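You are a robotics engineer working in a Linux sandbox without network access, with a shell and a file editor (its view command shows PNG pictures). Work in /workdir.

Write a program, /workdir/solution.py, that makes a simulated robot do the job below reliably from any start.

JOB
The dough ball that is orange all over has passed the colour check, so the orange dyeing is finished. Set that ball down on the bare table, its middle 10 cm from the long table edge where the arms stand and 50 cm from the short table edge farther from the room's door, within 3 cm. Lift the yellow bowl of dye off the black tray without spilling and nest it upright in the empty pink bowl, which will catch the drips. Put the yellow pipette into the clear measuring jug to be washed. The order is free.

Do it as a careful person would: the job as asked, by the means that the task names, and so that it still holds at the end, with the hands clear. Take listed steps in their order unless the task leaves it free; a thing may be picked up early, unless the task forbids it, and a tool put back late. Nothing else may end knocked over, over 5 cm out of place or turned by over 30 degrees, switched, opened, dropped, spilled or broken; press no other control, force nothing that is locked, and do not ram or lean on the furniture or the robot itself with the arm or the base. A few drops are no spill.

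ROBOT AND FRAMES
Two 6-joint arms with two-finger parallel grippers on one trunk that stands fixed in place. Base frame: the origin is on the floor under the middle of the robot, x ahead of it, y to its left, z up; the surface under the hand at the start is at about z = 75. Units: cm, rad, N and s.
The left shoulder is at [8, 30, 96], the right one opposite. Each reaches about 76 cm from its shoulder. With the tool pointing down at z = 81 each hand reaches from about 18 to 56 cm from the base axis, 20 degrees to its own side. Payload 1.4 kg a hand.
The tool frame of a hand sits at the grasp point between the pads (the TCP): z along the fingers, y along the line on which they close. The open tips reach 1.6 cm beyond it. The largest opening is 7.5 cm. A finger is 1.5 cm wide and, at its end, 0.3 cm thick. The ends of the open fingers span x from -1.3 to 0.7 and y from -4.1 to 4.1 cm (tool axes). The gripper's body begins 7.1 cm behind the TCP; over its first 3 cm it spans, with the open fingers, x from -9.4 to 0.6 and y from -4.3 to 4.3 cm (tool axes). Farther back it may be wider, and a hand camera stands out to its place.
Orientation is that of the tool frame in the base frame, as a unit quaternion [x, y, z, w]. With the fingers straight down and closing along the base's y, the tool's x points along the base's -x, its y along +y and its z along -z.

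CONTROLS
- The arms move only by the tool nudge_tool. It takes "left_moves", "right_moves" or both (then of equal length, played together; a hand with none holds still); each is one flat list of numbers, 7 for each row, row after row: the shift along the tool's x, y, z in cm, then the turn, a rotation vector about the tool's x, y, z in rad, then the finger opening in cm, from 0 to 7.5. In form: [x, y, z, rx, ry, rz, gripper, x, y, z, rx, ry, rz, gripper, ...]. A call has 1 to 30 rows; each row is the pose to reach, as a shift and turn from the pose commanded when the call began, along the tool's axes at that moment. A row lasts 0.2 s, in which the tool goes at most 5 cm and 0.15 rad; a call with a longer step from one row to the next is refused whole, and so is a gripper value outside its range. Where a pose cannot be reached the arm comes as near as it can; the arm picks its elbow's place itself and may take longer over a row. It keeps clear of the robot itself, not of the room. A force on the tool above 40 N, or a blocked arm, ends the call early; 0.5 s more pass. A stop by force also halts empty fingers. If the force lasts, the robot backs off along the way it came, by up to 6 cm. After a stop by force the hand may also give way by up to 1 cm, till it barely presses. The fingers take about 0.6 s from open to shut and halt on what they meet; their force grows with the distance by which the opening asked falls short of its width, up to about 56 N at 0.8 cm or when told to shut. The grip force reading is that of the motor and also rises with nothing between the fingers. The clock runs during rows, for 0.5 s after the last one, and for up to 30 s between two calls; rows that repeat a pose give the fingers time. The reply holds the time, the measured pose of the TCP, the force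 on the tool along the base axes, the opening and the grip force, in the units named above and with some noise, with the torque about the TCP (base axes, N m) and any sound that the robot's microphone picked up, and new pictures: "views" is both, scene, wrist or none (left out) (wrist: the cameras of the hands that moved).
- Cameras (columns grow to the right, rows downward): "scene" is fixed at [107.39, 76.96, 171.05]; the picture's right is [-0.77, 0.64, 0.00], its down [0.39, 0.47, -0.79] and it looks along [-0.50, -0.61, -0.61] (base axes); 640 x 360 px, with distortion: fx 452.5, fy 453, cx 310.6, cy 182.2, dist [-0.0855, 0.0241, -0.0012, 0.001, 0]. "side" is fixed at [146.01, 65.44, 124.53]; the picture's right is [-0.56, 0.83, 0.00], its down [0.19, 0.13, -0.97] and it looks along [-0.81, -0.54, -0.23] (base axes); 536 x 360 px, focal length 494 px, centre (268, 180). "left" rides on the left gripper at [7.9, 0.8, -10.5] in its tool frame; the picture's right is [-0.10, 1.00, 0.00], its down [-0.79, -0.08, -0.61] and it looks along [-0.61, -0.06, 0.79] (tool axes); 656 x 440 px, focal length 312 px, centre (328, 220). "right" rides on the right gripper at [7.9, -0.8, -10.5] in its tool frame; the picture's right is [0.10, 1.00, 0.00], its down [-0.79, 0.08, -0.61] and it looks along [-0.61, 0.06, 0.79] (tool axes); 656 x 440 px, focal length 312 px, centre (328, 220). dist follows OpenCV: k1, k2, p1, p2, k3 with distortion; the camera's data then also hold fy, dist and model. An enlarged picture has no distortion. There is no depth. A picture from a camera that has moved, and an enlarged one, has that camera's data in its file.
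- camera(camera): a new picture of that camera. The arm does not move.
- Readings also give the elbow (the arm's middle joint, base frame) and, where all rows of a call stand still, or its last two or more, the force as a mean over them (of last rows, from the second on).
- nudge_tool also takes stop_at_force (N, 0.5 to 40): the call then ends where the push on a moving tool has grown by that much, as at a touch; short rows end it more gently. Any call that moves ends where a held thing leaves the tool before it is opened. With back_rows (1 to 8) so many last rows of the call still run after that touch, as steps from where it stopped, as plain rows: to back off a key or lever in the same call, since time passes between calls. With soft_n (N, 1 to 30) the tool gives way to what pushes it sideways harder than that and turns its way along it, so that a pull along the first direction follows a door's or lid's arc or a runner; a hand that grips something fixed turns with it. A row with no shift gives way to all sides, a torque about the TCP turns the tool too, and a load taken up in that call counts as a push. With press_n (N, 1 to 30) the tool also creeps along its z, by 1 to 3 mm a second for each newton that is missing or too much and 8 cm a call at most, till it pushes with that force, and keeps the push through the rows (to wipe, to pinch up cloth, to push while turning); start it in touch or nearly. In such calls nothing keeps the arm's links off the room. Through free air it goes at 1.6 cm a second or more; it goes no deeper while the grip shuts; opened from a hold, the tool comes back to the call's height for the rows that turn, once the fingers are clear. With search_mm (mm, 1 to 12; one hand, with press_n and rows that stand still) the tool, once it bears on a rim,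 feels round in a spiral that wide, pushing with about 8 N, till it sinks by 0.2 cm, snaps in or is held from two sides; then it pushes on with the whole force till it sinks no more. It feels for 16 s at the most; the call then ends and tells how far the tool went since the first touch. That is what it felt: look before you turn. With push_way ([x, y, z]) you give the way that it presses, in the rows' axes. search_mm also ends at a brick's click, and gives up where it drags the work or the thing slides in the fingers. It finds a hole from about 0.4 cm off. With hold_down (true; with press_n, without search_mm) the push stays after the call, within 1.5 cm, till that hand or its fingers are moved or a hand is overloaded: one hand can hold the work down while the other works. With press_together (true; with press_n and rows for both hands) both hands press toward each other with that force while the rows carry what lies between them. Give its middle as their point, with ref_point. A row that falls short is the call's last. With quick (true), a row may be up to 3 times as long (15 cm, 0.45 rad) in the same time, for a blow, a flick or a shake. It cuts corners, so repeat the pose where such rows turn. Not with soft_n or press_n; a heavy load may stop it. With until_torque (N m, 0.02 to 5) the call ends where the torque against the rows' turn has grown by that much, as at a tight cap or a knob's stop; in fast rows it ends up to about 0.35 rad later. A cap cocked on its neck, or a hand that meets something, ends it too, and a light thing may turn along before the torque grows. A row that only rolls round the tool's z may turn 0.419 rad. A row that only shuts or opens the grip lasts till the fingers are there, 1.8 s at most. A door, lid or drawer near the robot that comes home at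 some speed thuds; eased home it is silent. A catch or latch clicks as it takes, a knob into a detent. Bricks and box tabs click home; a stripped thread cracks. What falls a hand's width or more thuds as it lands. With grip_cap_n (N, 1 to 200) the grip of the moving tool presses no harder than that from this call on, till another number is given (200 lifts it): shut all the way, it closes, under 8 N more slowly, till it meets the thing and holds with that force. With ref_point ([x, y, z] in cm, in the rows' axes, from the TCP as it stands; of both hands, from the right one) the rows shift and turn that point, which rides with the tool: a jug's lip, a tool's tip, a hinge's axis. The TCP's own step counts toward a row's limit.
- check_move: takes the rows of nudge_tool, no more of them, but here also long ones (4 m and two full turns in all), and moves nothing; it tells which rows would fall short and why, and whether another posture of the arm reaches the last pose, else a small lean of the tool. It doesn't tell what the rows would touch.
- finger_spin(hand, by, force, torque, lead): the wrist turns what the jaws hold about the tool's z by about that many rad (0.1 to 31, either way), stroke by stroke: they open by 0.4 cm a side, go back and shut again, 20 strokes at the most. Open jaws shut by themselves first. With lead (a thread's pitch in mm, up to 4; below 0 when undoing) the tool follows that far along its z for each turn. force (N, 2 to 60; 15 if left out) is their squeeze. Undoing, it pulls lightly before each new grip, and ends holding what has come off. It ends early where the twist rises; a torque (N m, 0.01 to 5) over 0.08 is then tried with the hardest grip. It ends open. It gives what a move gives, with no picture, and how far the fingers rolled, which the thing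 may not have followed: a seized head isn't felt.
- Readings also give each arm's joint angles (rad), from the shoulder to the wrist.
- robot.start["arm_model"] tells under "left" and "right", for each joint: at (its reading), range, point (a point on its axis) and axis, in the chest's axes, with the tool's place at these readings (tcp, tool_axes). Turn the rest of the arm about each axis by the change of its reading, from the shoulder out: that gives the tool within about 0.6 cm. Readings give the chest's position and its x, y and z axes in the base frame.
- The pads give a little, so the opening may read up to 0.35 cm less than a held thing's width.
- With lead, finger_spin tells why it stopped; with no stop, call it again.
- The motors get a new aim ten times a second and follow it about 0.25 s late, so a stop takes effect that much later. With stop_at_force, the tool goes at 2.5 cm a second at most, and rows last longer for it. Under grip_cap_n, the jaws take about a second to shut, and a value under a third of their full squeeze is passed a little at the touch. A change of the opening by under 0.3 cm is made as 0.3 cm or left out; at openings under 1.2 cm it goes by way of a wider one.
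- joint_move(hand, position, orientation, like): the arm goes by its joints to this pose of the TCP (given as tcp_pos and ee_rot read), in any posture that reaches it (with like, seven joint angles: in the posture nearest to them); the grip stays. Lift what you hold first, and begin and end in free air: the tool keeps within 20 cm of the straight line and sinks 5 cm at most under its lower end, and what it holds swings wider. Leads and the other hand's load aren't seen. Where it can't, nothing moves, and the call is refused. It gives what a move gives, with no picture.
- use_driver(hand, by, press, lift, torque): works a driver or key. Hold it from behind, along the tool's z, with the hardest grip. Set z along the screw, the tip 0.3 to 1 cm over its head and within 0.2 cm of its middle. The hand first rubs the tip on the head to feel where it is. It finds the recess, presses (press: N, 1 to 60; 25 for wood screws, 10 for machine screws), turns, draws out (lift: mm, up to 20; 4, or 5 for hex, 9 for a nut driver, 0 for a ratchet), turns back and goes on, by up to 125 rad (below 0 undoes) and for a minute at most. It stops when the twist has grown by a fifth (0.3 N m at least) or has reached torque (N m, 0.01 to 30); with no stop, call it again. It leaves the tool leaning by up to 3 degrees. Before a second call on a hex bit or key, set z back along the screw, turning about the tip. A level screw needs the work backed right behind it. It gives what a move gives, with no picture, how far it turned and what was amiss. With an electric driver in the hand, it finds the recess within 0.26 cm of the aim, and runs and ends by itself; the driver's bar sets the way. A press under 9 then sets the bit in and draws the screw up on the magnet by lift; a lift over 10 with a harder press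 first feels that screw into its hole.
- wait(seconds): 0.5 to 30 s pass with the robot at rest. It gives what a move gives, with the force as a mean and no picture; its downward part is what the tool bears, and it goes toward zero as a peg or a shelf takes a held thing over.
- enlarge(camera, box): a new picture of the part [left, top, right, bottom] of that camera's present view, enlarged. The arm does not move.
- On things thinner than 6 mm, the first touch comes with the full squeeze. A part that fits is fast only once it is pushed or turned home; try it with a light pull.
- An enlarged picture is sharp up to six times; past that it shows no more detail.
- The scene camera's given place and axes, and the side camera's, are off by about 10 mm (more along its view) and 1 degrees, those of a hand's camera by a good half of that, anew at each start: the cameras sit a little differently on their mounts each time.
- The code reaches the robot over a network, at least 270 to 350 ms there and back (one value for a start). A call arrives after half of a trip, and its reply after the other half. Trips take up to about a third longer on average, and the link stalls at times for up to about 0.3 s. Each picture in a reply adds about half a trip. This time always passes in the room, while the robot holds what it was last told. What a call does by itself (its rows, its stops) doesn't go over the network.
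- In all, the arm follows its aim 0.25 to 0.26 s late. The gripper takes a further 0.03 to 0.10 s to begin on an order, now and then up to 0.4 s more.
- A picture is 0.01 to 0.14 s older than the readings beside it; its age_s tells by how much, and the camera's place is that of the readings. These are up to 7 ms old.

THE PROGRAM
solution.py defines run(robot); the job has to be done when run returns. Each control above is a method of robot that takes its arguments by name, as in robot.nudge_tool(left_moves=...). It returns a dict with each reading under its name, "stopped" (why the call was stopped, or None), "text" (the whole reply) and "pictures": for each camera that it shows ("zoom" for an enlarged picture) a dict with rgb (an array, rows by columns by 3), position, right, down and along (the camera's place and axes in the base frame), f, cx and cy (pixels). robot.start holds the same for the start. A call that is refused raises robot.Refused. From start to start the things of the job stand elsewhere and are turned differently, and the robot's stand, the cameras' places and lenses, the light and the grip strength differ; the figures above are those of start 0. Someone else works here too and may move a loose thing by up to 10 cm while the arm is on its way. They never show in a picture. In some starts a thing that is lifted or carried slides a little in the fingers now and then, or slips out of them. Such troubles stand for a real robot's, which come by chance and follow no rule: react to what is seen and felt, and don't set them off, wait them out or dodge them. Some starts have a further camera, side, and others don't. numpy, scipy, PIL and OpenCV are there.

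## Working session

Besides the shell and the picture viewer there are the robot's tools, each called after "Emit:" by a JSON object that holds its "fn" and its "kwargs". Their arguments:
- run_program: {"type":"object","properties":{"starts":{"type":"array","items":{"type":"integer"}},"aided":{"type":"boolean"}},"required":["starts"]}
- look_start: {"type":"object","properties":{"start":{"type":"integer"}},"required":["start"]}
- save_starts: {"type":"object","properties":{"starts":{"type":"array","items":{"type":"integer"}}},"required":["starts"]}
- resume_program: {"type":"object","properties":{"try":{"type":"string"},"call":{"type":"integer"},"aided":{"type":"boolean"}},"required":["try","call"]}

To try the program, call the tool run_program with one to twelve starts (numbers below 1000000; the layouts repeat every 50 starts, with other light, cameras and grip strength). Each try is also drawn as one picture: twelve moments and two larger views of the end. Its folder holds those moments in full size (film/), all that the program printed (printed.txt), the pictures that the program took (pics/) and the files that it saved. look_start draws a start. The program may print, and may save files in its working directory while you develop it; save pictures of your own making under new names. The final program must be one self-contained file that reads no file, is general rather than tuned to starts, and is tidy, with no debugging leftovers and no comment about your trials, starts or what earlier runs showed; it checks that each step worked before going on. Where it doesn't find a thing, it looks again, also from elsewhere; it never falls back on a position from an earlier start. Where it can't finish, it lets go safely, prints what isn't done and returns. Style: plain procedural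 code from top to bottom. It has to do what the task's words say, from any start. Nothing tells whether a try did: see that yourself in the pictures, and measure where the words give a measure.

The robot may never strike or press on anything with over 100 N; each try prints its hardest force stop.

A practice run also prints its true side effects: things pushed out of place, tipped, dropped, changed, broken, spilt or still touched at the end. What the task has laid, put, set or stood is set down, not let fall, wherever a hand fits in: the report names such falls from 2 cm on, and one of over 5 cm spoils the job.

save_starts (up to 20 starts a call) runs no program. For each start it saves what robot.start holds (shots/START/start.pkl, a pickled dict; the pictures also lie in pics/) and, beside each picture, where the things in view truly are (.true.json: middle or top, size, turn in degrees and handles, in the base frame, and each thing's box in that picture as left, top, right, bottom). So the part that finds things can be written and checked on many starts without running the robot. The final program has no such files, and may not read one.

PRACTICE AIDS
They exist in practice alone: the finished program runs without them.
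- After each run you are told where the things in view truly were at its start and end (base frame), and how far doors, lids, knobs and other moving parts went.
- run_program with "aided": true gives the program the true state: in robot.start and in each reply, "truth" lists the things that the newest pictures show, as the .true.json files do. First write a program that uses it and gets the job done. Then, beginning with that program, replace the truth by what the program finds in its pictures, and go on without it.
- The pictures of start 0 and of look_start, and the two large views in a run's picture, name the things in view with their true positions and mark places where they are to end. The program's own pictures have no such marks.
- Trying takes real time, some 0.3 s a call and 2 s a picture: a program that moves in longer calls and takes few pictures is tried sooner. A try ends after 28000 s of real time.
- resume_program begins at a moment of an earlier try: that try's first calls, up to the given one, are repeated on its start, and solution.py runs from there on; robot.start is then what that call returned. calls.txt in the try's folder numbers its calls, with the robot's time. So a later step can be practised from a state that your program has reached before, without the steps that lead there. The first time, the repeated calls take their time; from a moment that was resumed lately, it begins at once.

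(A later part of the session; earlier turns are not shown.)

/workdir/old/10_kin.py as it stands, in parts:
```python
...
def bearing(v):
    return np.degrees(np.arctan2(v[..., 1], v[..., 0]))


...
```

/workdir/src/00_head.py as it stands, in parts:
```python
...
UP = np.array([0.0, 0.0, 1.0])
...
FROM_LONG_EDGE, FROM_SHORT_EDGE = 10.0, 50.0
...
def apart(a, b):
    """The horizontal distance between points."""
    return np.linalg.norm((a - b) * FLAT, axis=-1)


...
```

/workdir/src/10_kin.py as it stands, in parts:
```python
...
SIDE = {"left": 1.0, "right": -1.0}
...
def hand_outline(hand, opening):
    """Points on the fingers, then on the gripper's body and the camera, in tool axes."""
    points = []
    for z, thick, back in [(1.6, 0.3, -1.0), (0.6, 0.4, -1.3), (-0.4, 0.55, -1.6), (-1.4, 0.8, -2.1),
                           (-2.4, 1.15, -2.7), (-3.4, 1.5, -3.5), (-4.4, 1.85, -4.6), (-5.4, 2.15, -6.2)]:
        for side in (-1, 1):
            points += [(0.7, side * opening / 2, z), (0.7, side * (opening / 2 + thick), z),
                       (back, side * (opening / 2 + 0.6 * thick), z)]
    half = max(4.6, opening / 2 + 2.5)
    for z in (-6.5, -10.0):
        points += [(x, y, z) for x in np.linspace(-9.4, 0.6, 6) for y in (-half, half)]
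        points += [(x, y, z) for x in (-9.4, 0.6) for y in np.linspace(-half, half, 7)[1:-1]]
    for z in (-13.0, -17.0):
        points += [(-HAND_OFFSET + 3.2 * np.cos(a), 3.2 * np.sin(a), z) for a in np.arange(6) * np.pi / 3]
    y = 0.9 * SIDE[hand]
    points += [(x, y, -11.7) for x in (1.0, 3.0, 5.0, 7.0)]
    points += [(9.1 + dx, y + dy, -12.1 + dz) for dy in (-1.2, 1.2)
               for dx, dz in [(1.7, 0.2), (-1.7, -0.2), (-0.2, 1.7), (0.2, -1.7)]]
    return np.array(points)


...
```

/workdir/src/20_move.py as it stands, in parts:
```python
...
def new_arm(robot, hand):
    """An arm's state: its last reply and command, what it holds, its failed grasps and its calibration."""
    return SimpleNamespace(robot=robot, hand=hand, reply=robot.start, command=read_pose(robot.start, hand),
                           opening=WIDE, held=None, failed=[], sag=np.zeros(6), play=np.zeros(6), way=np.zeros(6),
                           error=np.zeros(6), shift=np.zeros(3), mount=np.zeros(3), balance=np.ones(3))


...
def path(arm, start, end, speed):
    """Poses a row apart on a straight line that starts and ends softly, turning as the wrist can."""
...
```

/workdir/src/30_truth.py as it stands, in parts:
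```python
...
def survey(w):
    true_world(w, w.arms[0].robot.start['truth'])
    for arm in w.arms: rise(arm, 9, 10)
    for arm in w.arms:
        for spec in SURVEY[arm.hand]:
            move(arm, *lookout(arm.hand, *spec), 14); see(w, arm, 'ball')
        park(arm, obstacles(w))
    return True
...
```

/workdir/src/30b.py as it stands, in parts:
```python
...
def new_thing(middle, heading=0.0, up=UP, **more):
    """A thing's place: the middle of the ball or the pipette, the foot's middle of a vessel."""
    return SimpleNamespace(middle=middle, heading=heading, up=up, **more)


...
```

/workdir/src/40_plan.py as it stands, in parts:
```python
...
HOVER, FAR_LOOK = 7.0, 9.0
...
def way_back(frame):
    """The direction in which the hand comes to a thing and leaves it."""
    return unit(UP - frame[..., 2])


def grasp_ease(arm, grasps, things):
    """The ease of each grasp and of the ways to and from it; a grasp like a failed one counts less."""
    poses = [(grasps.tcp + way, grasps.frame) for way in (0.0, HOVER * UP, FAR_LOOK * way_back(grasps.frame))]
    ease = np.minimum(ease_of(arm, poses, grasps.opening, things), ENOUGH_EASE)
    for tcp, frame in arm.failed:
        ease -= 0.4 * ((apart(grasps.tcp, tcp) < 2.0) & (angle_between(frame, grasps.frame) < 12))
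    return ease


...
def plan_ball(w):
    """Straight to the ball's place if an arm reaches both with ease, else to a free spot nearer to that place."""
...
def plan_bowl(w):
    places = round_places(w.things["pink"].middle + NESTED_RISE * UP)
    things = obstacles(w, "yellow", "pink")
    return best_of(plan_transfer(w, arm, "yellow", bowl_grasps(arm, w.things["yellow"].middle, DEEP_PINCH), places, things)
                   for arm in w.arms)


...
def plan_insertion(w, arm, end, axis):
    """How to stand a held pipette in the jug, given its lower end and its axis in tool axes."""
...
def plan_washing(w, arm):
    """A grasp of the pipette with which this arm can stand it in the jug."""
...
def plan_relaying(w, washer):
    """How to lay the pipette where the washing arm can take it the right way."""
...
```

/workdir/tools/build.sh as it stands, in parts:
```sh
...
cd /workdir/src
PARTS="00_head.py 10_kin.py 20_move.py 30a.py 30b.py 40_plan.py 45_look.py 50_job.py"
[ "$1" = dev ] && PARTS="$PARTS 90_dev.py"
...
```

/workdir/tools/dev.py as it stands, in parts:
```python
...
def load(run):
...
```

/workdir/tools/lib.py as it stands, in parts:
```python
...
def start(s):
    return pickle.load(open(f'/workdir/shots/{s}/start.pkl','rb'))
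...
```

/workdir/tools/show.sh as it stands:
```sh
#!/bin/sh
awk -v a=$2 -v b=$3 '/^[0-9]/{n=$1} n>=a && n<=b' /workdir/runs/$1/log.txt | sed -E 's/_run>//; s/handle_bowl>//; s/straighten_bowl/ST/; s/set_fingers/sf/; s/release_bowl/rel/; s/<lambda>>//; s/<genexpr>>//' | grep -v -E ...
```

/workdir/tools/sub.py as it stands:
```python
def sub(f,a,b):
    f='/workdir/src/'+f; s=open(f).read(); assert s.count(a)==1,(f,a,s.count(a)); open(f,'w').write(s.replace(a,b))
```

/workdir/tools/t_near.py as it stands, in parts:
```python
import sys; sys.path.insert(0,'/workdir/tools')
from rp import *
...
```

```bash
cd /workdir; cat > tools/plans2.py <<'E'
import sys,time,glob,pickle,os
import numpy as np
np.set_printoptions(precision=1,suppress=True,linewidth=200)
for f in ['00_head','10_kin','20_move','30a','30b','40_plan']: exec(compile(open(f'/workdir/src/{f}.py').read(),f,'exec'))
sys.path.insert(0,'/workdir/tools')
def tl(F): return round(np.degrees(np.arccos(min(1,-F[2,2]))))
runs={}
for d in sorted(glob.glob('/workdir/runs/0[2-9]*')):
    if os.path.exists(d+'/survey.pkl') and os.path.exists(d+'/log.pkl') and os.path.exists(d+'/start.pkl'):
        try:
            L=pickle.load(open(d+'/log.pkl','rb')); k=[r for r in L if len(r['things'])==5]
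            if k and 'survey' in L[0]['chain']: runs[int(d.split('start')[1])%50]=(d,k[0])
        except Exception as e: pass
for s in sorted(runs):
    if sys.argv[1:] and str(s) not in sys.argv[1:]: continue
    d,r=runs[s]; robot=SimpleNamespace(start=pickle.load(open(d+'/start.pkl','rb')))
    w=SimpleNamespace(arms=[new_arm(robot,h) for h in SIDE],things={a:new_thing(*b) for a,b in r['things'].items()})
    A,w.table,w.clutter=pickle.load(open(d+'/survey.pkl','rb'))
    for a,x in zip(w.arms,A): a.mount,a.error,a.balance,a.shift=x
    w.target=w.table.corner+FROM_LONG_EDGE*w.table.inward+FROM_SHORT_EDGE*w.table.along
    t=time.time(); p=w.things['pipette']; out=f'{s} {np.round(w.table.corner[:2]-[40,-72])} '
    pl=plan_washing(w,w.arms[1])
    if not pl:
        r=plan_relaying(w,w.arms[1])
        if r:
            out+=f'relay {r.arm.hand[0]} s{r.score:.1f} '
            w.things['pipette']=new_thing(r.place,p.heading+r.turn); pl=plan_washing(w,w.arms[1])
        else: out+='NO RELAY '
    if pl:
        i=plan_insertion(w,pl.arm,pl.end,pl.axis); low=i.inside[0]+i.inside[1]@pl.end
        out+=f'wash t{tl(pl.frame)} in t{tl(i.inside[1])} h{low[2]-75:.1f} s{i.score:.1f}'
    else: out+='NO WASH'
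    del w.things['pipette']
    for k in range(3):
        b=plan_ball(w)
        if not b: out+=' NO BALL'; break
        out+=f' | {b.arm.hand[0]} t{tl(b.frame)} h{bearing(b.frame[:,2])+b.turn:.0f} s{b.score:.1f}'; w.things['ball']=new_thing(b.place)
        if apart(b.place,w.target)<0.1: break
    b=plan_bowl(w); out+=f' | bowl t{tl(b.frame)} s{b.score:.1f}' if b else ' NO BOWL'
    print(out+f' {time.time()-t:.0f}s',flush=True)
E
python3 tools/plans2.py > /tmp/before.txt
python3 - <<'E'
import sys; sys.path.insert(0,'/workdir/tools')
from sub import sub
sub('10_kin.py',"    for z in (-6.5, -10.0):\n        points += [(x, y, z) for x in np.linspace(-9.4, 0.6, 6) for y in (-half, half)]\n","    for z in np.linspace(-6.5, -10.0, 4):\n        points += [(x, y, z) for x in np.linspace(-9.4, 0.6, 6) for y in (-half, half)]\n")
sub('40_plan.py',"for way in (0.0, HOVER * UP, FAR_LOOK * way_back(grasps.frame))]","for way in (0.0, HOVER / 2 * UP, HOVER * UP, FAR_LOOK * way_back(grasps.frame))]")
E
python3 tools/plans2.py > /tmp/after.txt; paste -d'\n' /tmp/before.txt /tmp/after.txt | cut -c1-150
```

```text
1 [0. 5.] relay r s5.3 wash t25 in t45 h2.0 s0.9 | l t45 h-35 s0.8 | bowl t25 s1.6 1s
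1 [0. 5.] relay r s5.3 wash t25 in t45 h2.0 s0.9 | l t45 h-30 s0.5 | bowl t25 s1.6 2s
2 [-5.  5.] relay l s5.5 wash t25 in t45 h2.0 s0.9 | l t45 h-6 s0.9 | bowl t15 s2.0 1s
2 [-5.  5.] relay l s5.5 wash t30 in t40 h1.3 s1.1 | l t40 h-21 s0.6 | bowl t15 s2.0 2s
3 [0. 0.] wash t30 in t40 h1.3 s1.1 | l t50 h-45 s0.5 | bowl t33 s1.6 1s
3 [0. 0.] wash t30 in t40 h1.3 s1.1 | l t50 h-55 s0.4 | bowl t33 s1.6 1s
4 [ 0. -0.] wash t30 in t40 h1.3 s1.1 | l t50 h-55 s0.2 | bowl t33 s1.6 1s
4 [ 0. -0.] wash t30 in t40 h1.3 s1.1 | l t50 h-55 s0.2 | bowl t33 s1.6 1s
5 [ 0. -5.] wash t35 in t35 h0.6 s1.3 | l t40 h5 s-0.7 | r t25 h18 s1.7 | bowl t42 s1.5 2s
5 [ 0. -5.] wash t35 in t35 h0.6 s1.3 | l t40 h5 s-0.7 | r t25 h3 s1.6 | bowl t42 s1.5 3s
6 [5. 0.] relay l s5.2 wash t30 in t50 h1.3 s1.1 | l t40 h-9 s-0.3 | r t25 h18 s1.7 | bowl t44 s1.3 2s
6 [5. 0.] relay l s5.2 wash t30 in t50 h1.3 s1.1 | l t40 h-9 s-0.6 | r t25 h8 s1.6 | bowl t44 s1.3 3s
7 [5. 0.] relay r s5.1 wash t30 in t40 h1.3 s1.1 | l t45 h-9 s-0.3 | r t25 h18 s1.7 | bowl t44 s1.3 2s
7 [5. 0.] relay r s5.1 wash t30 in t40 h1.3 s1.1 | l t40 h-9 s-0.6 | r t30 h18 s1.6 | bowl t44 s1.3 3s
8 [1. 0.] relay r s5.4 wash t30 in t40 h1.3 s1.1 | l t30 h-10 s-0.3 | r t25 h21 s1.7 | bowl t33 s1.6 2s
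8 [1. 0.] relay r s5.4 wash t30 in t40 h1.3 s1.1 | l t30 h-10 s-0.3 | r t25 h11 s1.6 | bowl t33 s1.6 4s
9 [ 1. -0.] wash t25 in t45 h2.0 s0.9 | l t45 h-10 s-0.1 | r t20 h6 s1.6 | bowl t42 s1.5 2s
9 [ 1. -0.] wash t25 in t45 h2.0 s0.9 | l t35 h-10 s-0.3 | r t25 h6 s1.6 | bowl t42 s1.5 3s
10 [ 0. -0.] wash t30 in t40 h1.3 s1.1 | l t30 h-10 s-0.2 | r t25 h21 s1.7 | bowl t33 s1.6 2s
10 [ 0. -0.] wash t30 in t40 h1.3 s1.1 | l t30 h-10 s-0.2 | r t25 h6 s1.6 | bowl t33 s1.6 4s
12 [1. 5.] relay l s5.5 wash t25 in t45 h2.0 s0.9 | l t45 h-35 s1.0 | bowl t33 s1.6 1s
12 [1. 5.] relay l s5.5 wash t25 in t45 h2.0 s0.9 | l t45 h-25 s0.6 | bowl t33 s1.6 2s
13 [ 1. -0.] relay l s5.0 wash t30 in t40 h1.3 s1.1 | l t50 h-35 s0.1 | bowl t25 s1.7 2s
13 [ 1. -0.] relay l s5.0 wash t30 in t40 h1.3 s1.1 | l t50 h-35 s0.1 | bowl t25 s1.7 2s
14 [-5.  0.] relay r s5.4 wash t30 in t40 h1.3 s1.1 | l t45 h-41 s0.8 | bowl t18 s1.9 2s
14 [-5.  0.] relay r s5.4 wash t30 in t40 h1.3 s1.1 | l t45 h-41 s0.7 | bowl t18 s1.9 2s
18 [5. 0.] relay r s4.2 wash t25 in t45 h2.0 s0.9 | l t45 h10 s-0.9 | r t25 h18 s1.7 | bowl t47 s0.8 1s
18 [5. 0.] relay r s4.2 wash t30 in t50 h1.3 s1.1 | l t45 h10 s-0.9 | r t30 h18 s1.6 | bowl t47 s0.8 2s
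21 [0. 5.] relay l s5.4 wash t30 in t40 h1.3 s1.1 | l t45 h-35 s0.9 | bowl t33 s1.6 1s
21 [0. 5.] relay l s5.4 wash t30 in t40 h1.3 s1.1 | l t45 h-35 s0.6 | bowl t33 s1.6 1s
22 [5. 0.] wash t30 in t50 h1.3 s1.1 | l t50 h1 s-0.6 | r t25 h18 s1.7 | bowl t42 s1.5 1s
22 [5. 0.] wash t27 in t50 h1.3 s0.9 | l t40 h1 s-0.7 | r t25 h3 s1.6 | bowl t42 s1.5 2s
25 [6. 5.] relay l s5.4 wash t30 in t50 h1.3 s1.1 | l t50 h-40 s0.3 | bowl t42 s1.5 1s
25 [6. 5.] relay l s5.4 wash t30 in t50 h1.3 s1.1 | l t50 h-40 s0.3 | bowl t42 s1.5 1s
29 [-5.  5.] wash t30 in t40 h1.3 s1.1 | l t45 h-6 s1.1 | bowl t15 s2.0 1s
29 [-5.  5.] wash t30 in t40 h1.3 s1.1 | l t40 h-21 s0.8 | bowl t15 s2.0 1s
32 [-5. -0.] wash t30 in t40 h1.3 s1.1 | l t45 h-41 s0.6 | bowl t18 s1.9 1s
32 [-5. -0.] wash t30 in t40 h1.3 s1.1 | l t45 h-41 s0.5 | bowl t18 s1.9 1s
33 [-0. -0.] wash t25 in t45 h2.0 s0.9 | l t30 h-10 s-0.3 | r t20 h6 s1.7 | bowl t33 s1.6 2s
33 [-0. -0.] relay r s5.4 wash t30 in t40 h1.3 s1.1 | l t30 h-10 s-0.3 | r t25 h6 s1.6 | bowl t33 s1.6 3s
34 [5. 5.] relay l s5.3 wash t30 in t50 h2.0 s0.9 | l t50 h-35 s0.6 | bowl t42 s1.5 1s
34 [5. 5.] relay l s5.3 wash t30 in t50 h2.0 s0.9 | l t50 h-35 s0.4 | bowl t42 s1.5 1s
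35 [ 0. -5.] wash t35 in t35 h0.6 s1.3 | l t30 h-15 s-0.6 | r t25 h18 s1.7 | bowl t33 s1.6 2s
35 [ 0. -5.] wash t25 in t45 h2.0 s0.9 | l t30 h-15 s-0.6 | r t30 h18 s1.6 | bowl t33 s1.6 3s
38 [0. 0.] relay r s5.5 wash t30 in t40 h1.3 s1.1 | l t50 h-45 s0.1 | bowl t33 s1.6 1s
38 [0. 0.] relay r s5.5 wash t30 in t40 h1.3 s1.1 | l t50 h-45 s0.1 | bowl t33 s1.6 1s
```

```bash
cd /workdir; for f in runs/0[2-4]*/log.txt; do python3 - $f <<'E'
import sys,re,numpy as np
L=open(sys.argv[1]).read().split('\n')
for i,l in enumerate(L):
    if 'settled' in l:
        m=re.search(r'\[(.*?)\] (\S+)',l)
        if np.linalg.norm([float(x) for x in m[1].split()])>0.75:
            print(sys.argv[1][5:18],l.strip(),'|',[x for x in L[:i] if x[:1].isdigit()][-1][:150])
E
done; grep -l "farther than a row" runs/*/printed.txt; tail -20 runs/042_start113/log.txt | cut -c1-200; head -5 runs/042_start113/printed.txt
```

```text
038_start68/l settled [-1.24  0.92  3.47] 1.9 at [66.33 14.92 85.77] | 116 334.0 l _run><lambda>>unnest>set_down>settle>settle 4 [66.2 15.2 85.1] D50.1 t37 r-42 F [-4  2 -2] gap 0.4 55.0  ['left hand out of reach, approac
038_start68/l settled [-1.09  0.75  4.7 ] 1.3 at [66.39 14.75 87.19] | 178 494.9 l _run><lambda>>unnest>set_down>settle>settle 5 [66.3 15.  86.5] D49.9 t40 r-41 F [-4  1 -2] gap 0.25 54.8  ['left hand out of reach, approa
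038_start68/l settled [-1.8   1.75  4.75] 3.4 at [65.23 15.44 87.26] | 247 671.4 l _run><lambda>>unnest>set_down>settle>settle 5 [65.1 15.7 86.6] D49.9 t36 r-48 F [ 0  0 -1] gap 0.31 55.4  ['left hand out of reach, approa
042_start109/ settled [1.02 0.18 0.99] 2.5 at [ 51.29 -21.73  79.9 ] | 58 176.7 r _run>handle_ball>set_down>settle>settle 5 [ 51.4 -21.9  79.4] D40.4 t21 r3 F [-6 -2 12] gap 5.15 3.6  
042_start113/ settled [-0.42  0.16 -0.72] 0.9 at [61.13 13.13 81.29] | 253 667.3 l _run><genexpr>><lambda>>unnest>set_down>settle>settle 4 [61.  12.4 82. ] D47.7 t19 r107 F [-3  1 -4] gap 0.43 53.9  
runs/038_start68/printed.txt
runs/038_start85/printed.txt
runs/042_start109/printed.txt
runs/042_start113/printed.txt
      TRUE yellow [65.4  9.4 84.3] -28.0 2
309 813.4 l _run><genexpr>><lambda>>unnest>set_down>travel 7 [61.6 12.3 87.1] D48.6 t20 r109 F [ 3 -2  1] gap 0.29 54.2  
      TRUE yellow [65.7  9.3 82.9] -28.0 2
         miss [ 0.2 -0.1  2. ] 0.6 sag [ 1.2 -0.3 -0.5]
310 816.4 l _run><genexpr>><lambda>>unnest>set_down>settle>settle>move 11 [61.4 12.6 83. ] D47.7 t19 r110 F [-6  3 -1] gap 0.29 54.3  
      TRUE yellow [65.4  9.3 78.8] -29.0 2
         settled [-0.1  -0.12 -0.25] 0.9 at [61.44 13.04 82.2 ]
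311 819.0 l _run><genexpr>><lambda>>unnest>set_down>move 9 [61.7 12.5 82.5] D47.5 t21 r110 F [ 3 -1  0] gap 0.29 53.5  
      TRUE yellow [65.8  9.2 78.3] -28.0 2
         miss [ 0.3 -0.2  0.8] 0.3 sag [ 1.3 -0.2 -0.3]
312 820.2 l _run><genexpr>><lambda>>unnest>set_down>relax 2 [60.7 12.7 82.4] D46.0 t22 r110 F [ 7 -3 -3] gap 0.29 54.1  
      TRUE yellow [64.7  9.3 78.3] -29.0 1
313 822.3 l _run><genexpr>><lambda>>unnest>set_down>back_off>set_fingers 5 [60.7 12.7 82.4] D46.0 t22 r110 F [ 5 -2 -3] gap 2.99 0.1  
      TRUE yellow [64.9  9.3 78. ] -29.0 
314 824.4 l _run><genexpr>>free_hands>set_fingers 4 [61.2 12.5 83.5] D46.0 t24 r110 F [ 5 -2  0] gap 5.0 0.0  
315 827.7 l _run><genexpr>>free_hands>rise>move 12 [60.5 12.9 92.3] D46.2 t28 r110 F [ 1 -1 -2] gap 5.0 0.1  
         miss [-0.7  0.4  1.7] 3.8 sag [ 0.4 -0.3 -1. ]
   BOWL_DONE False
   BOWL_DONE False
TRIAL fin
A move was cut short: row 1 steps farther than a row can; nothing moved
```

```bash
cd /workdir; grep -c "short by" runs/04[12]*/log.txt runs/032*/log.txt; grep "short by" runs/042_start113/log.txt | sed -E 's/_run>//; s/F \[.*gap/gap/' | cut -c1-260 | head -20; grep -E "miss" runs/042_start113/log.txt | awk '{print}' | sed -n '1~6p' | cut -c1-100
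```

```text
runs/041_start101/log.txt:0
runs/041_start102/log.txt:0
runs/041_start103/log.txt:0
runs/041_start104/log.txt:0
runs/041_start106/log.txt:0
runs/041_start118/log.txt:0
runs/041_start125/log.txt:0
runs/041_start129/log.txt:0
runs/041_start133/log.txt:0
runs/041_start135/log.txt:0
runs/042_start105/log.txt:0
runs/042_start107/log.txt:0
runs/042_start108/log.txt:0
runs/042_start109/log.txt:0
runs/042_start110/log.txt:0
runs/042_start112/log.txt:0
runs/042_start113/log.txt:1
runs/042_start114/log.txt:0
runs/032_start56/log.txt:0
runs/032_start57/log.txt:0
runs/032_start68/log.txt:0
runs/032_start71/log.txt:0
runs/032_start72/log.txt:0
runs/032_start75/log.txt:0
runs/032_start79/log.txt:0
runs/032_start82/log.txt:0
runs/032_start83/log.txt:0
runs/032_start84/log.txt:0
runs/032_start85/log.txt:0
runs/032_start88/log.txt:0
288 760.0 l handle_bowl>nest_bowl>let_bowl_in>release_bowl>set_fingers 2 [43.  27.3 84.4] D32.0 t25 r-43 gap 0.79 0.0  ["left hand out of reach, approached as far as the arm can: row 1 (row 1: the arm can't take that pose from this posture; short by 0.0 cm and
         miss [-0.4  0.1 -0.8] 1.5 sag [ 0.3 -0.1  0.5]
         miss [0.1 0.  0.5] 0.4 sag [-0.1  0.1 -0.1]
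         miss [-0.1  0.   0.7] 0.3 sag [ 0.8 -0.2  0.9]
         miss [-0.1 -0.   0.2] 0.2 sag [ 1.  -0.2  1.2]
         miss [ 0.5 -0.2  0.4] 1.6 sag [ 0.9 -0.2  1.2]
         miss [ 0.2 -0.1  0.5] 0.8 sag [ 1.  -0.2  1.2]
         miss [-0.1 -0.  -0.4] 0.4 sag [0.1 0.  0.2]
         miss [ 0.4 -0.1  0.7] 1.6 sag [ 0.9 -0.2  1.1]
         miss [-0.3  0.1  0.7] 0.4 sag [ 1.2 -0.3  0.9]
```

```bash
cd /workdir; grep "short by" runs/042_start113/log.txt | cut -c130-600; W=190 tools/show.sh 042_start113 286 308
```

```text
79 0.0  ["left hand out of reach, approached as far as the arm can: row 1 (row 1: the arm can't take that pose from this posture; short by 0.0 cm and 0.07 rad)"]
286 756.2 l nest_bowl>let_bowl_in>rel>sf 4 [41.8 28.2 82.6] D31.8 t23 r-43 F [-3  0  1] gap 0.47 5.3  
287 757.8 l nest_bowl>let_bowl_in>rel>sf 3 [42.5 27.8 83.4] D31.8 t24 r-43 F [-4  2  5] gap 0.5 42.6  
      TRUE yellow [46.  24.1 79.6] 0.0 6
      TRUE pink [45.9 24.2 78.1] -40.0 6
288 760.0 l nest_bowl>let_bowl_in>rel>sf 2 [43.  27.3 84.4] D32.0 t25 r-43 F [-1  1  0] gap 0.79 0.0  ["left hand out of reach, approached as far as the arm can: row 1 (row 1: the arm can't 
      TRUE yellow [47.2 22.8 79.3] 1.0 
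      TRUE pink [47.2 22.8 77.7] -39.0 
289 762.0 l nest_bowl>let_bowl_in>rel>back_off>sf 5 [43.  27.3 84.4] D32.0 t25 r-43 F [-2  1  1] gap 2.99 0.1  
290 765.0 l nest_bowl>let_bowl_in>rel>back_off>move 11 [42.2 27.2 87.5] D31.1 t27 r-43 F [ 1  1 -2] gap 2.99 0.1  
         miss [-0.4  0.1  0. ] 4.3 sag [ 0.2 -0.1 -0. ]
291 767.9 l nest_bowl>let_bowl_in>rel>back_off>rise>move 10 [41.8 27.4 92.5] D32.8 t28 r-42 F [ 0 -1 -1] gap 2.99 0.1  
         miss [-0.4  0.2  0. ] 1.6 sag [ 0.4 -0.2 -0. ]
TRIAL let_bowl_in 291 shift 2.9 yaw -2 end 79.3 t0
292 772.7 l bowl_done>bowl_in_pink>face>travel 20 [31.2 27.2 95.6] D31.7 t16 r2 F [4 1 2] gap 7.45 0.0  
         miss [-0.5  0.6 -0.6] 1.3 sag [ 0.8 -0.6  0.3]
293 None camera left bowl_done>bowl_in_pink
   NOTE_NESTED None
      lean [1.54 0.4 ] centre [47.05 22.85 79.4 ] pink [47.08 22.86 75.  ]
   BOWL_DONE True
294 775.3 l bowl_done>bowl_in_pink>face>travel 6 [33.1 25.1 96. ] D33.7 t15 r1 F [-4  1 -2] gap 7.45 0.0  
295 None camera left bowl_done>bowl_in_pink
   NOTE_NESTED None
      lean [1.02 0.12] centre [47.15 22.88 79.3 ] pink [47.17 22.88 75.  ]
   BOWL_DONE True
296 782.3 l unnest>travel 28 [41.7 23.1 87.2] D30.2 t19 r83 F [-1  0  1] gap 2.84 0.0  
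         miss [ 0.4 -0.4  0.3] 0.3 sag [ 0.6 -0.4  0.2]
297 786.0 l unnest>settle>settle>move 14 [41.9 23.3 83.2] D28.8 t19 r83 F [ 0 -1  1] gap 2.84 0.1  
         miss [ 0.5 -0.4  0.3] 0.2 sag [ 0.3 -0.2  0.1]
298 787.5 l unnest>settle>settle 3 [41.5 23.7 82.9] D28.2 t19 r83 F [ 3 -2 -3] gap 2.84 0.2  
         settled [ 0.16 -0.03 -0.  ] 0.4 at [41.65 24.12 82.29]
304 796.6 l unnest>grip>shut_on>sf 8 [41.6 23.8 83. ] D28.0 t20 r83 F [2 0 0] gap 0.29 54.1  
305 799.7 l unnest>lift_bowl>move 11 [41.3 23.8 86.7] D29.1 t20 r83 F [-1 -1 -4] gap 0.29 54.2  
      TRUE yellow [46.8 22.8 82.9] 2.0 1
      TRUE pink [46.6 22.9 77.7] -37.0 
         miss [-0.3  0.1  0.7] 0.4 sag [ 1.2 -0.3  0.9]
306 803.3 l unnest>rise>move 14 [41.  24.  90.9] D31.0 t20 r83 F [ 0  0 -4] gap 0.29 54.4  
      TRUE yellow [46.5 22.9 87. ] 1.0 1
         miss [-0.3  0.2  0.2] 0.3 sag [ 1.4 -0.4  0.7]
307 None camera left unnest>look_past_bowl
   SEEN pink middle=[46.89 22.96 75.05] cover=0.56 fill=0.62 score=0.35
   HELD [-0.42  3.93  7.45] foot [46.79 22.83 84.23] tilt [0.71 2.11]
308 811.1 l unnest>set_down>travel 30 [61.3 12.4 88.5] D48.8 t20 r110 F [-11   4  -4] gap 0.29 53.8  
      TRUE yellow [65.4  9.4 84.3] -28.0 2
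```

```bash
cd /workdir; head -3 runs/042_start113/calls.txt | cut -c1-300; grep -n "" runs/042_start113/calls.txt | awk -F: '$1>=355 && $1<=375' | cut -c1-200; diff <(sed -n '/^def release_bowl/,/^def let_bowl_in/p' runs/042_start113/solution.py) /dev/null | head -40; W=190 tools/show.sh 042_start113 282 286
```

```text
1 2.7 s nudge_tool
2 5.5 s nudge_tool
3 8.0 s nudge_tool
1,15d0
< def release_bowl(arm):
<     """Let go by degrees, so that the bowl settles before it is free."""
<     set_fingers(arm, 0.0, 4, grip_cap_n=LIGHT_GRIP)
<     set_fingers(arm, finger_gap(arm) + 0.03, 3)
<     back_off(arm, "yellow")
< 
< 
< def let_bowl_in(w, arm, upright):
< def release_bowl(arm):
<     set_fingers(arm, 0.0, 4, grip_cap_n=LIGHT_GRIP)
<     if SPY.k % 2: set_fingers(arm, 0.0, 4, grip_cap_n=1.0)
<     g = finger_gap(arm)
<     set_fingers(arm, g + 0.03, 3)
<     if SPY.k % 2: set_fingers(arm, g + 0.35, 2)
<     back_off(arm, "yellow")
282 747.1 l nest_bowl>let_bowl_in>move 30 [42.1 28.2 83.4] D31.8 t23 r-43 F [-4  1 -2] gap 0.4 53.6  
      TRUE yellow [45.5 25.1 81.4] 5.0 15
283 749.4 l nest_bowl>let_bowl_in>move 7 [42.1 28.1 83.3] D32.1 t23 r-44 F [-3  2 -1] gap 0.4 53.7  
         miss [ 0.1 -0.1  0.5] 0.8 sag [ 0.9 -0.2  1.1]
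284 752.4 l nest_bowl>let_bowl_in>move 11 [41.7 28.2 82.6] D31.8 t23 r-43 F [-2  0  1] gap 0.4 54.0  
      TRUE yellow [45.1 25.1 80.6] 5.0 16
         miss [ 0.4 -0.1  0.7] 1.6 sag [ 0.9 -0.2  1.1]
285 754.1 l nest_bowl>let_bowl_in>rel>sf 4 [41.7 28.2 82.6] D31.8 t23 r-43 F [-1  0  1] gap 0.43 7.6  
286 756.2 l nest_bowl>let_bowl_in>rel>sf 4 [41.8 28.2 82.6] D31.8 t23 r-43 F [-3  0  1] gap 0.47 5.3  
```

```bash
cd /workdir; python3 - <<'E'
import re,glob,numpy as np,collections
cnt=collections.Counter()
for f in sorted(glob.glob('runs/0[2-4]*/log.txt')):
    last={}
    for l in open(f):
        m=re.match(r'(\d+) (\S+) ([lr]) (\S+) (\d+) \[(.*?)\] D(\S+) t(\S+) r(\S+) F \[(.*?)\] gap (\S+) (\S+)',l)
        if not m: continue
        P=np.array(m[6].split(),float); h=m[3]
        if m[4].endswith('set_fingers') and h in last:
            d=P-last[h][0]; key='>'.join(m[4].split('>')[-3:-1]); cnt[key]+=1
            if np.linalg.norm(d)>0.75: print(f[5:-8],m[1],key,d.round(1),'gap',last[h][1],'->',m[11],m[12],'F',m[10])
        last[h]=(P,m[11])
print(cnt)
E
```

```text
034_start68 148 >let_bowl_in [0.7 0.1 0.4] gap 0.59 -> 4.99 0.1 F -1  0 -1
035_start75 127 >let_bowl_in [0.6 0.1 0.5] gap 0.57 -> 4.97 0.0 F -1  1  0
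036_start75 179 let_bowl_in>RELEASE [0.8 0.  0.5] gap 0.57 -> 3.98 0.1 F -2  0  0
036_start75 284 let_bowl_in>RELEASE [0.8 0.  0.5] gap 0.55 -> 4.03 0.0 F 0 0 0
038_start68 119 set_down>back_off [ 0.6 -0.2  0.7] gap 0.4 -> 3.01 0.0 F -4  1  0
038_start68 181 set_down>back_off [ 0.8 -0.3  0.5] gap 0.25 -> 3.04 0.1 F  2 -1  0
038_start79 238 let_bowl_in>RELEASE [0.7 0.  0.6] gap 0.54 -> 0.68 0.7 F -6  0  0
038_start85 186 let_bowl_in>RELEASE [ 1.3 -0.6  0.7] gap 0.45 -> 0.67 0.7 F  4 -3  2
038_start85 187 let_bowl_in>RELEASE [ 0.4 -0.4  0.5] gap 0.67 -> 3.01 0.0 F -1 -1  1
038_start85 298 let_bowl_in>RELEASE [-0.9  0.2 -0.8] gap 0.57 -> 2.98 0.1 F  0 -1  3
041_start101 202 nest_bowl>let_bowl_in [ 0.4 -0.2  0.7] gap 0.49 -> 0.7 0.2 F -1  0 -1
041_start135 164 nest_bowl>let_bowl_in [ 0.8 -0.1  0.2] gap 0.46 -> 0.65 1.2 F 1 1 1
042_start113 287 let_bowl_in>release_bowl [ 0.7 -0.4  0.8] gap 0.47 -> 0.5 42.6 F -4  2  5
042_start113 288 let_bowl_in>release_bowl [ 0.5 -0.5  1. ] gap 0.5 -> 0.79 0.0 F -1  1  0
042_start113 314 >free_hands [ 0.5 -0.2  1.1] gap 2.99 -> 5.0 0.0 F  5 -2  0
Counter({'handle_bowl>grip': 582, 'grip>shut_on': 463, 'unnest>grip': 366, 'set_down>back_off': 178, 'handle_bowl>straighten_bowl': 174, 'straighten_bowl>shut_on': 144, 'nest_bowl>let_bowl_in': 134, 'let_bowl_in>release_bowl': 100, 'let_bowl_in>back_off': 83, 'let_bowl_in>RELEASE': 78, 'handle_ball>grip': 70, 'straighten_bowl>release_bowl': 64, 'release_bowl>back_off': 59, 'take_pipette>grip': 40, '>let_bowl_in': 30, 'handle_pipette>stand_in_jug': 24, 'straighten_bowl>back_off': 24, 'unnest>back_off': 13, '_run>free_hands': 9, '>free_hands': 4, 'grip>back_off': 3, 'free_hands': 1})
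```

```bash
cd /workdir; grep -h "TRIAL straighten" runs/04[12]*/log.txt | awk '{print $5,$7,$9,$10}' | sort | uniq -c | sort -k5,5 -k4,4 | awk '{printf "%s | ", $0} END {print ""}' | tr -s ' '; python3 tools/inlog.py straighten_bowl 042 | head -50 | cut -c1-200
```

```text
 1 | 1 0.1 -2 79.3 t0 | 1 0.1 -4 79.3 t0 | 1 0.1 1 79.3 t0 | 1 0.2 -4 79.3 t0 | 1 0.2 -6 79.3 t0 | 1 0.2 0 79.3 t0 | 1 0.2 5 79.3 t0 | 1 0.3 -7 79.3 t0 | 1 0.3 0 79.3 t0 | 1 0.3 4 79.3 t0 | 1 0.3 7 79.3 t0 | 1 0.4 -1 79.3 t0 | 1 0.4 -6 79.3 t0 | 1 0.4 2 79.3 t0 | 1 0.5 1 79.3 t0 | 1 0.5 4 79.3 t0 | 1 0.6 -4 79.3 t0 | 1 0.9 -2 79.3 t0 | 1 0.9 -3 79.3 t0 | 1 1.6 0 79.3 t0 | 1 2.1 -1 79.3 t0 | 1 2.1 -6 79.3 t0 | 1 2.8 -14 79.3 t0 | 2 0.0 -2 79.3 t0 | 2 0.1 -1 79.3 t0 | 2 0.2 -1 79.3 t0 | 2 0.4 1 79.3 t0 | 2 0.4 5 79.3 t0 | 3 0.3 1 79.3 t0 | 1 0.1 2 79.4 t0 | 1 0.1 -2 79.5 t0 | 1 0.1 1 79.5 t0 | 1 0.6 -3 79.5 t0 | 1 0.6 6 79.5 t0 | 1 0.1 -4 79.6 t0 | 1 0.1 1 79.6 t0 | 1 0.2 -1 79.6 t0 | 1 2.6 -24 81.6 t36 | 1 1.1 9 81.8 t44 | 
042_105 #98 Y80.6 t15 |f0.93/0 |f0.45/8 |mv Y80.0 t7 Y79.5 t2 P(0.3) |f0.45/8 |f0.51/0 Y79.3 t0 P(0.3) |open |back
042_105 #214 Y80.3 t12 |f0.45/7 P(0.3 y+9) |mv Y79.6 t3 |f0.46/7 |f0.46/6 |f0.53/0 Y79.3 t0 |f0.82/0 |open |back
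042_107 #100 Y80.4 t13 |f0.94/0 |f0.44/8 |mv Y79.7 t3 Y79.4 t1 |f0.46/6 |f0.53/0 |open |back
042_107 #285 Y80.1 t8 |f0.5/4 P(0.4 t3) |mv Y79.5 t1 |f0.5/4 |f0.5/5 |open |back
042_107 #415 Y80.4 t12 |f0.88/0 |f0.36/9 |mv Y79.6 t2 |f0.36/6 |f0.44/0 Y79.3 t0 |open |back
042_107 #553 Y80.4 t12 |f0.46/3 |mv Y79.7 t3 P(0.4) |f0.46/3 |f0.46/4 |open Y79.3 t0 |back
042_108 #98 Y80.5 t14 |f0.48/4 |mv Y79.8 t5 Y79.4 t1 |f0.48/4 |open |back
042_108 #175 Y80.5 t13 |f0.42/8 P(0.3) |mv Y79.8 t4 Y79.4 t0 |f0.42/7 |f0.43/5 |f0.46/0 |f0.7/0 |open |back
042_108 #250 Y80.6 t14 |f0.45/6 |mv Y80.0 t6 Y79.5 t2 P(0.4 y+4) |f0.45/5 |f0.48/0 |open |back
042_108 #511 Y80.5 t14 |f0.8/0 |f0.43/5 |mv Y79.9 t6 P(0.3) Y79.3 t0 |f0.34/5 |f0.48/0 P(0.3 y+8) |open Y82.5 t77 P(0.9) |back Y81.8 t44
042_108 #538 Y81.8 t44 Y82.1 t6 P(0.1 y-13 t7) Y79.3 t0 P(2.9 y-97) Y80.3 t2 P(0.6) Y79.3 t0 P(1.0) Y80.9 t7 P(7.7 y-31) Y2.8 t1 P(210.1 y-143 t90) |f0.0/18 |open |back
042_110 #96 Y80.6 t14 |f0.89/0 |f0.33/8 |mv Y79.9 t5 Y79.5 t1 |f0.33/8 |f0.33/4 |open |back
042_110 #175 Y80.5 t14 |f0.48/7 Y80.2 t10 |mv Y79.4 t1 |f0.48/7 |f0.48/6 |f0.55/0 |f0.89/0 |open |back
042_110 #253 Y80.7 t15 |f0.44/9 |mv Y80.2 t7 P(0.4) Y79.8 t2 |f0.44/8 |f0.52/0 Y79.6 t0 P(0.3) |open |back
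042_112 #83 Y80.6 t15 |f0.9/0 |f0.51/7 P(0.3 t1) |mv Y79.9 t6 Y79.4 t1 |f0.51/7 |f0.59/0 |open |back
042_112 #157 Y80.5 t14 |f0.35/8 P(0.3) |mv Y79.6 t3 Y79.3 t0 |f0.35/8 |f0.35/6 |f0.39/0 |f0.62/0 |open |back
042_112 #288 Y80.6 t15 |f0.35/6 |mv Y79.8 t5 Y79.3 t0 |f0.35/6 |f0.35/5 |f0.35/3 |f0.7/0 |open |back
042_112 #365 Y80.6 t14 |f0.86/0 |f0.47/6 P(0.3 y-4) |mv Y79.8 t6 Y79.3 t0 |f0.47/7 |f0.51/1 |open |back
042_112 #443 Y80.7 t15 |f0.47/9 P(0.3) |mv Y80.0 t5 Y79.5 t0 |f0.47/7 |f0.47/5 |f0.55/0 |f0.7/0 |open |back
042_112 #519 Y80.5 t11 |f0.47/4 |mv Y79.6 t0 |f0.47/4 |open |back
042_112 #594 Y80.5 t12 |f0.82/0 |f0.43/5 |mv Y79.9 t4 Y79.6 t1 |f0.43/4 |f0.82/0 |open |back
042_112 #670 Y80.7 t15 |f0.9/0 Y79.3 t0 P(2.1 y-6) |f0.0/44 |f0.0/45 |f0.0/44 |open |back
042_113 #139 Y80.4 t12 |f0.94/0 |f0.47/7 |mv Y79.7 t4 P(0.3) |f0.47/6 Y79.4 t1 |f0.54/0 |f0.86/0 |open |back
042_113 #217 Y80.7 t15 |f0.86/0 |f0.43/8 |mv Y80.2 t7 Y79.7 t1 |f0.43/8 |f0.5/0 |open |back
```

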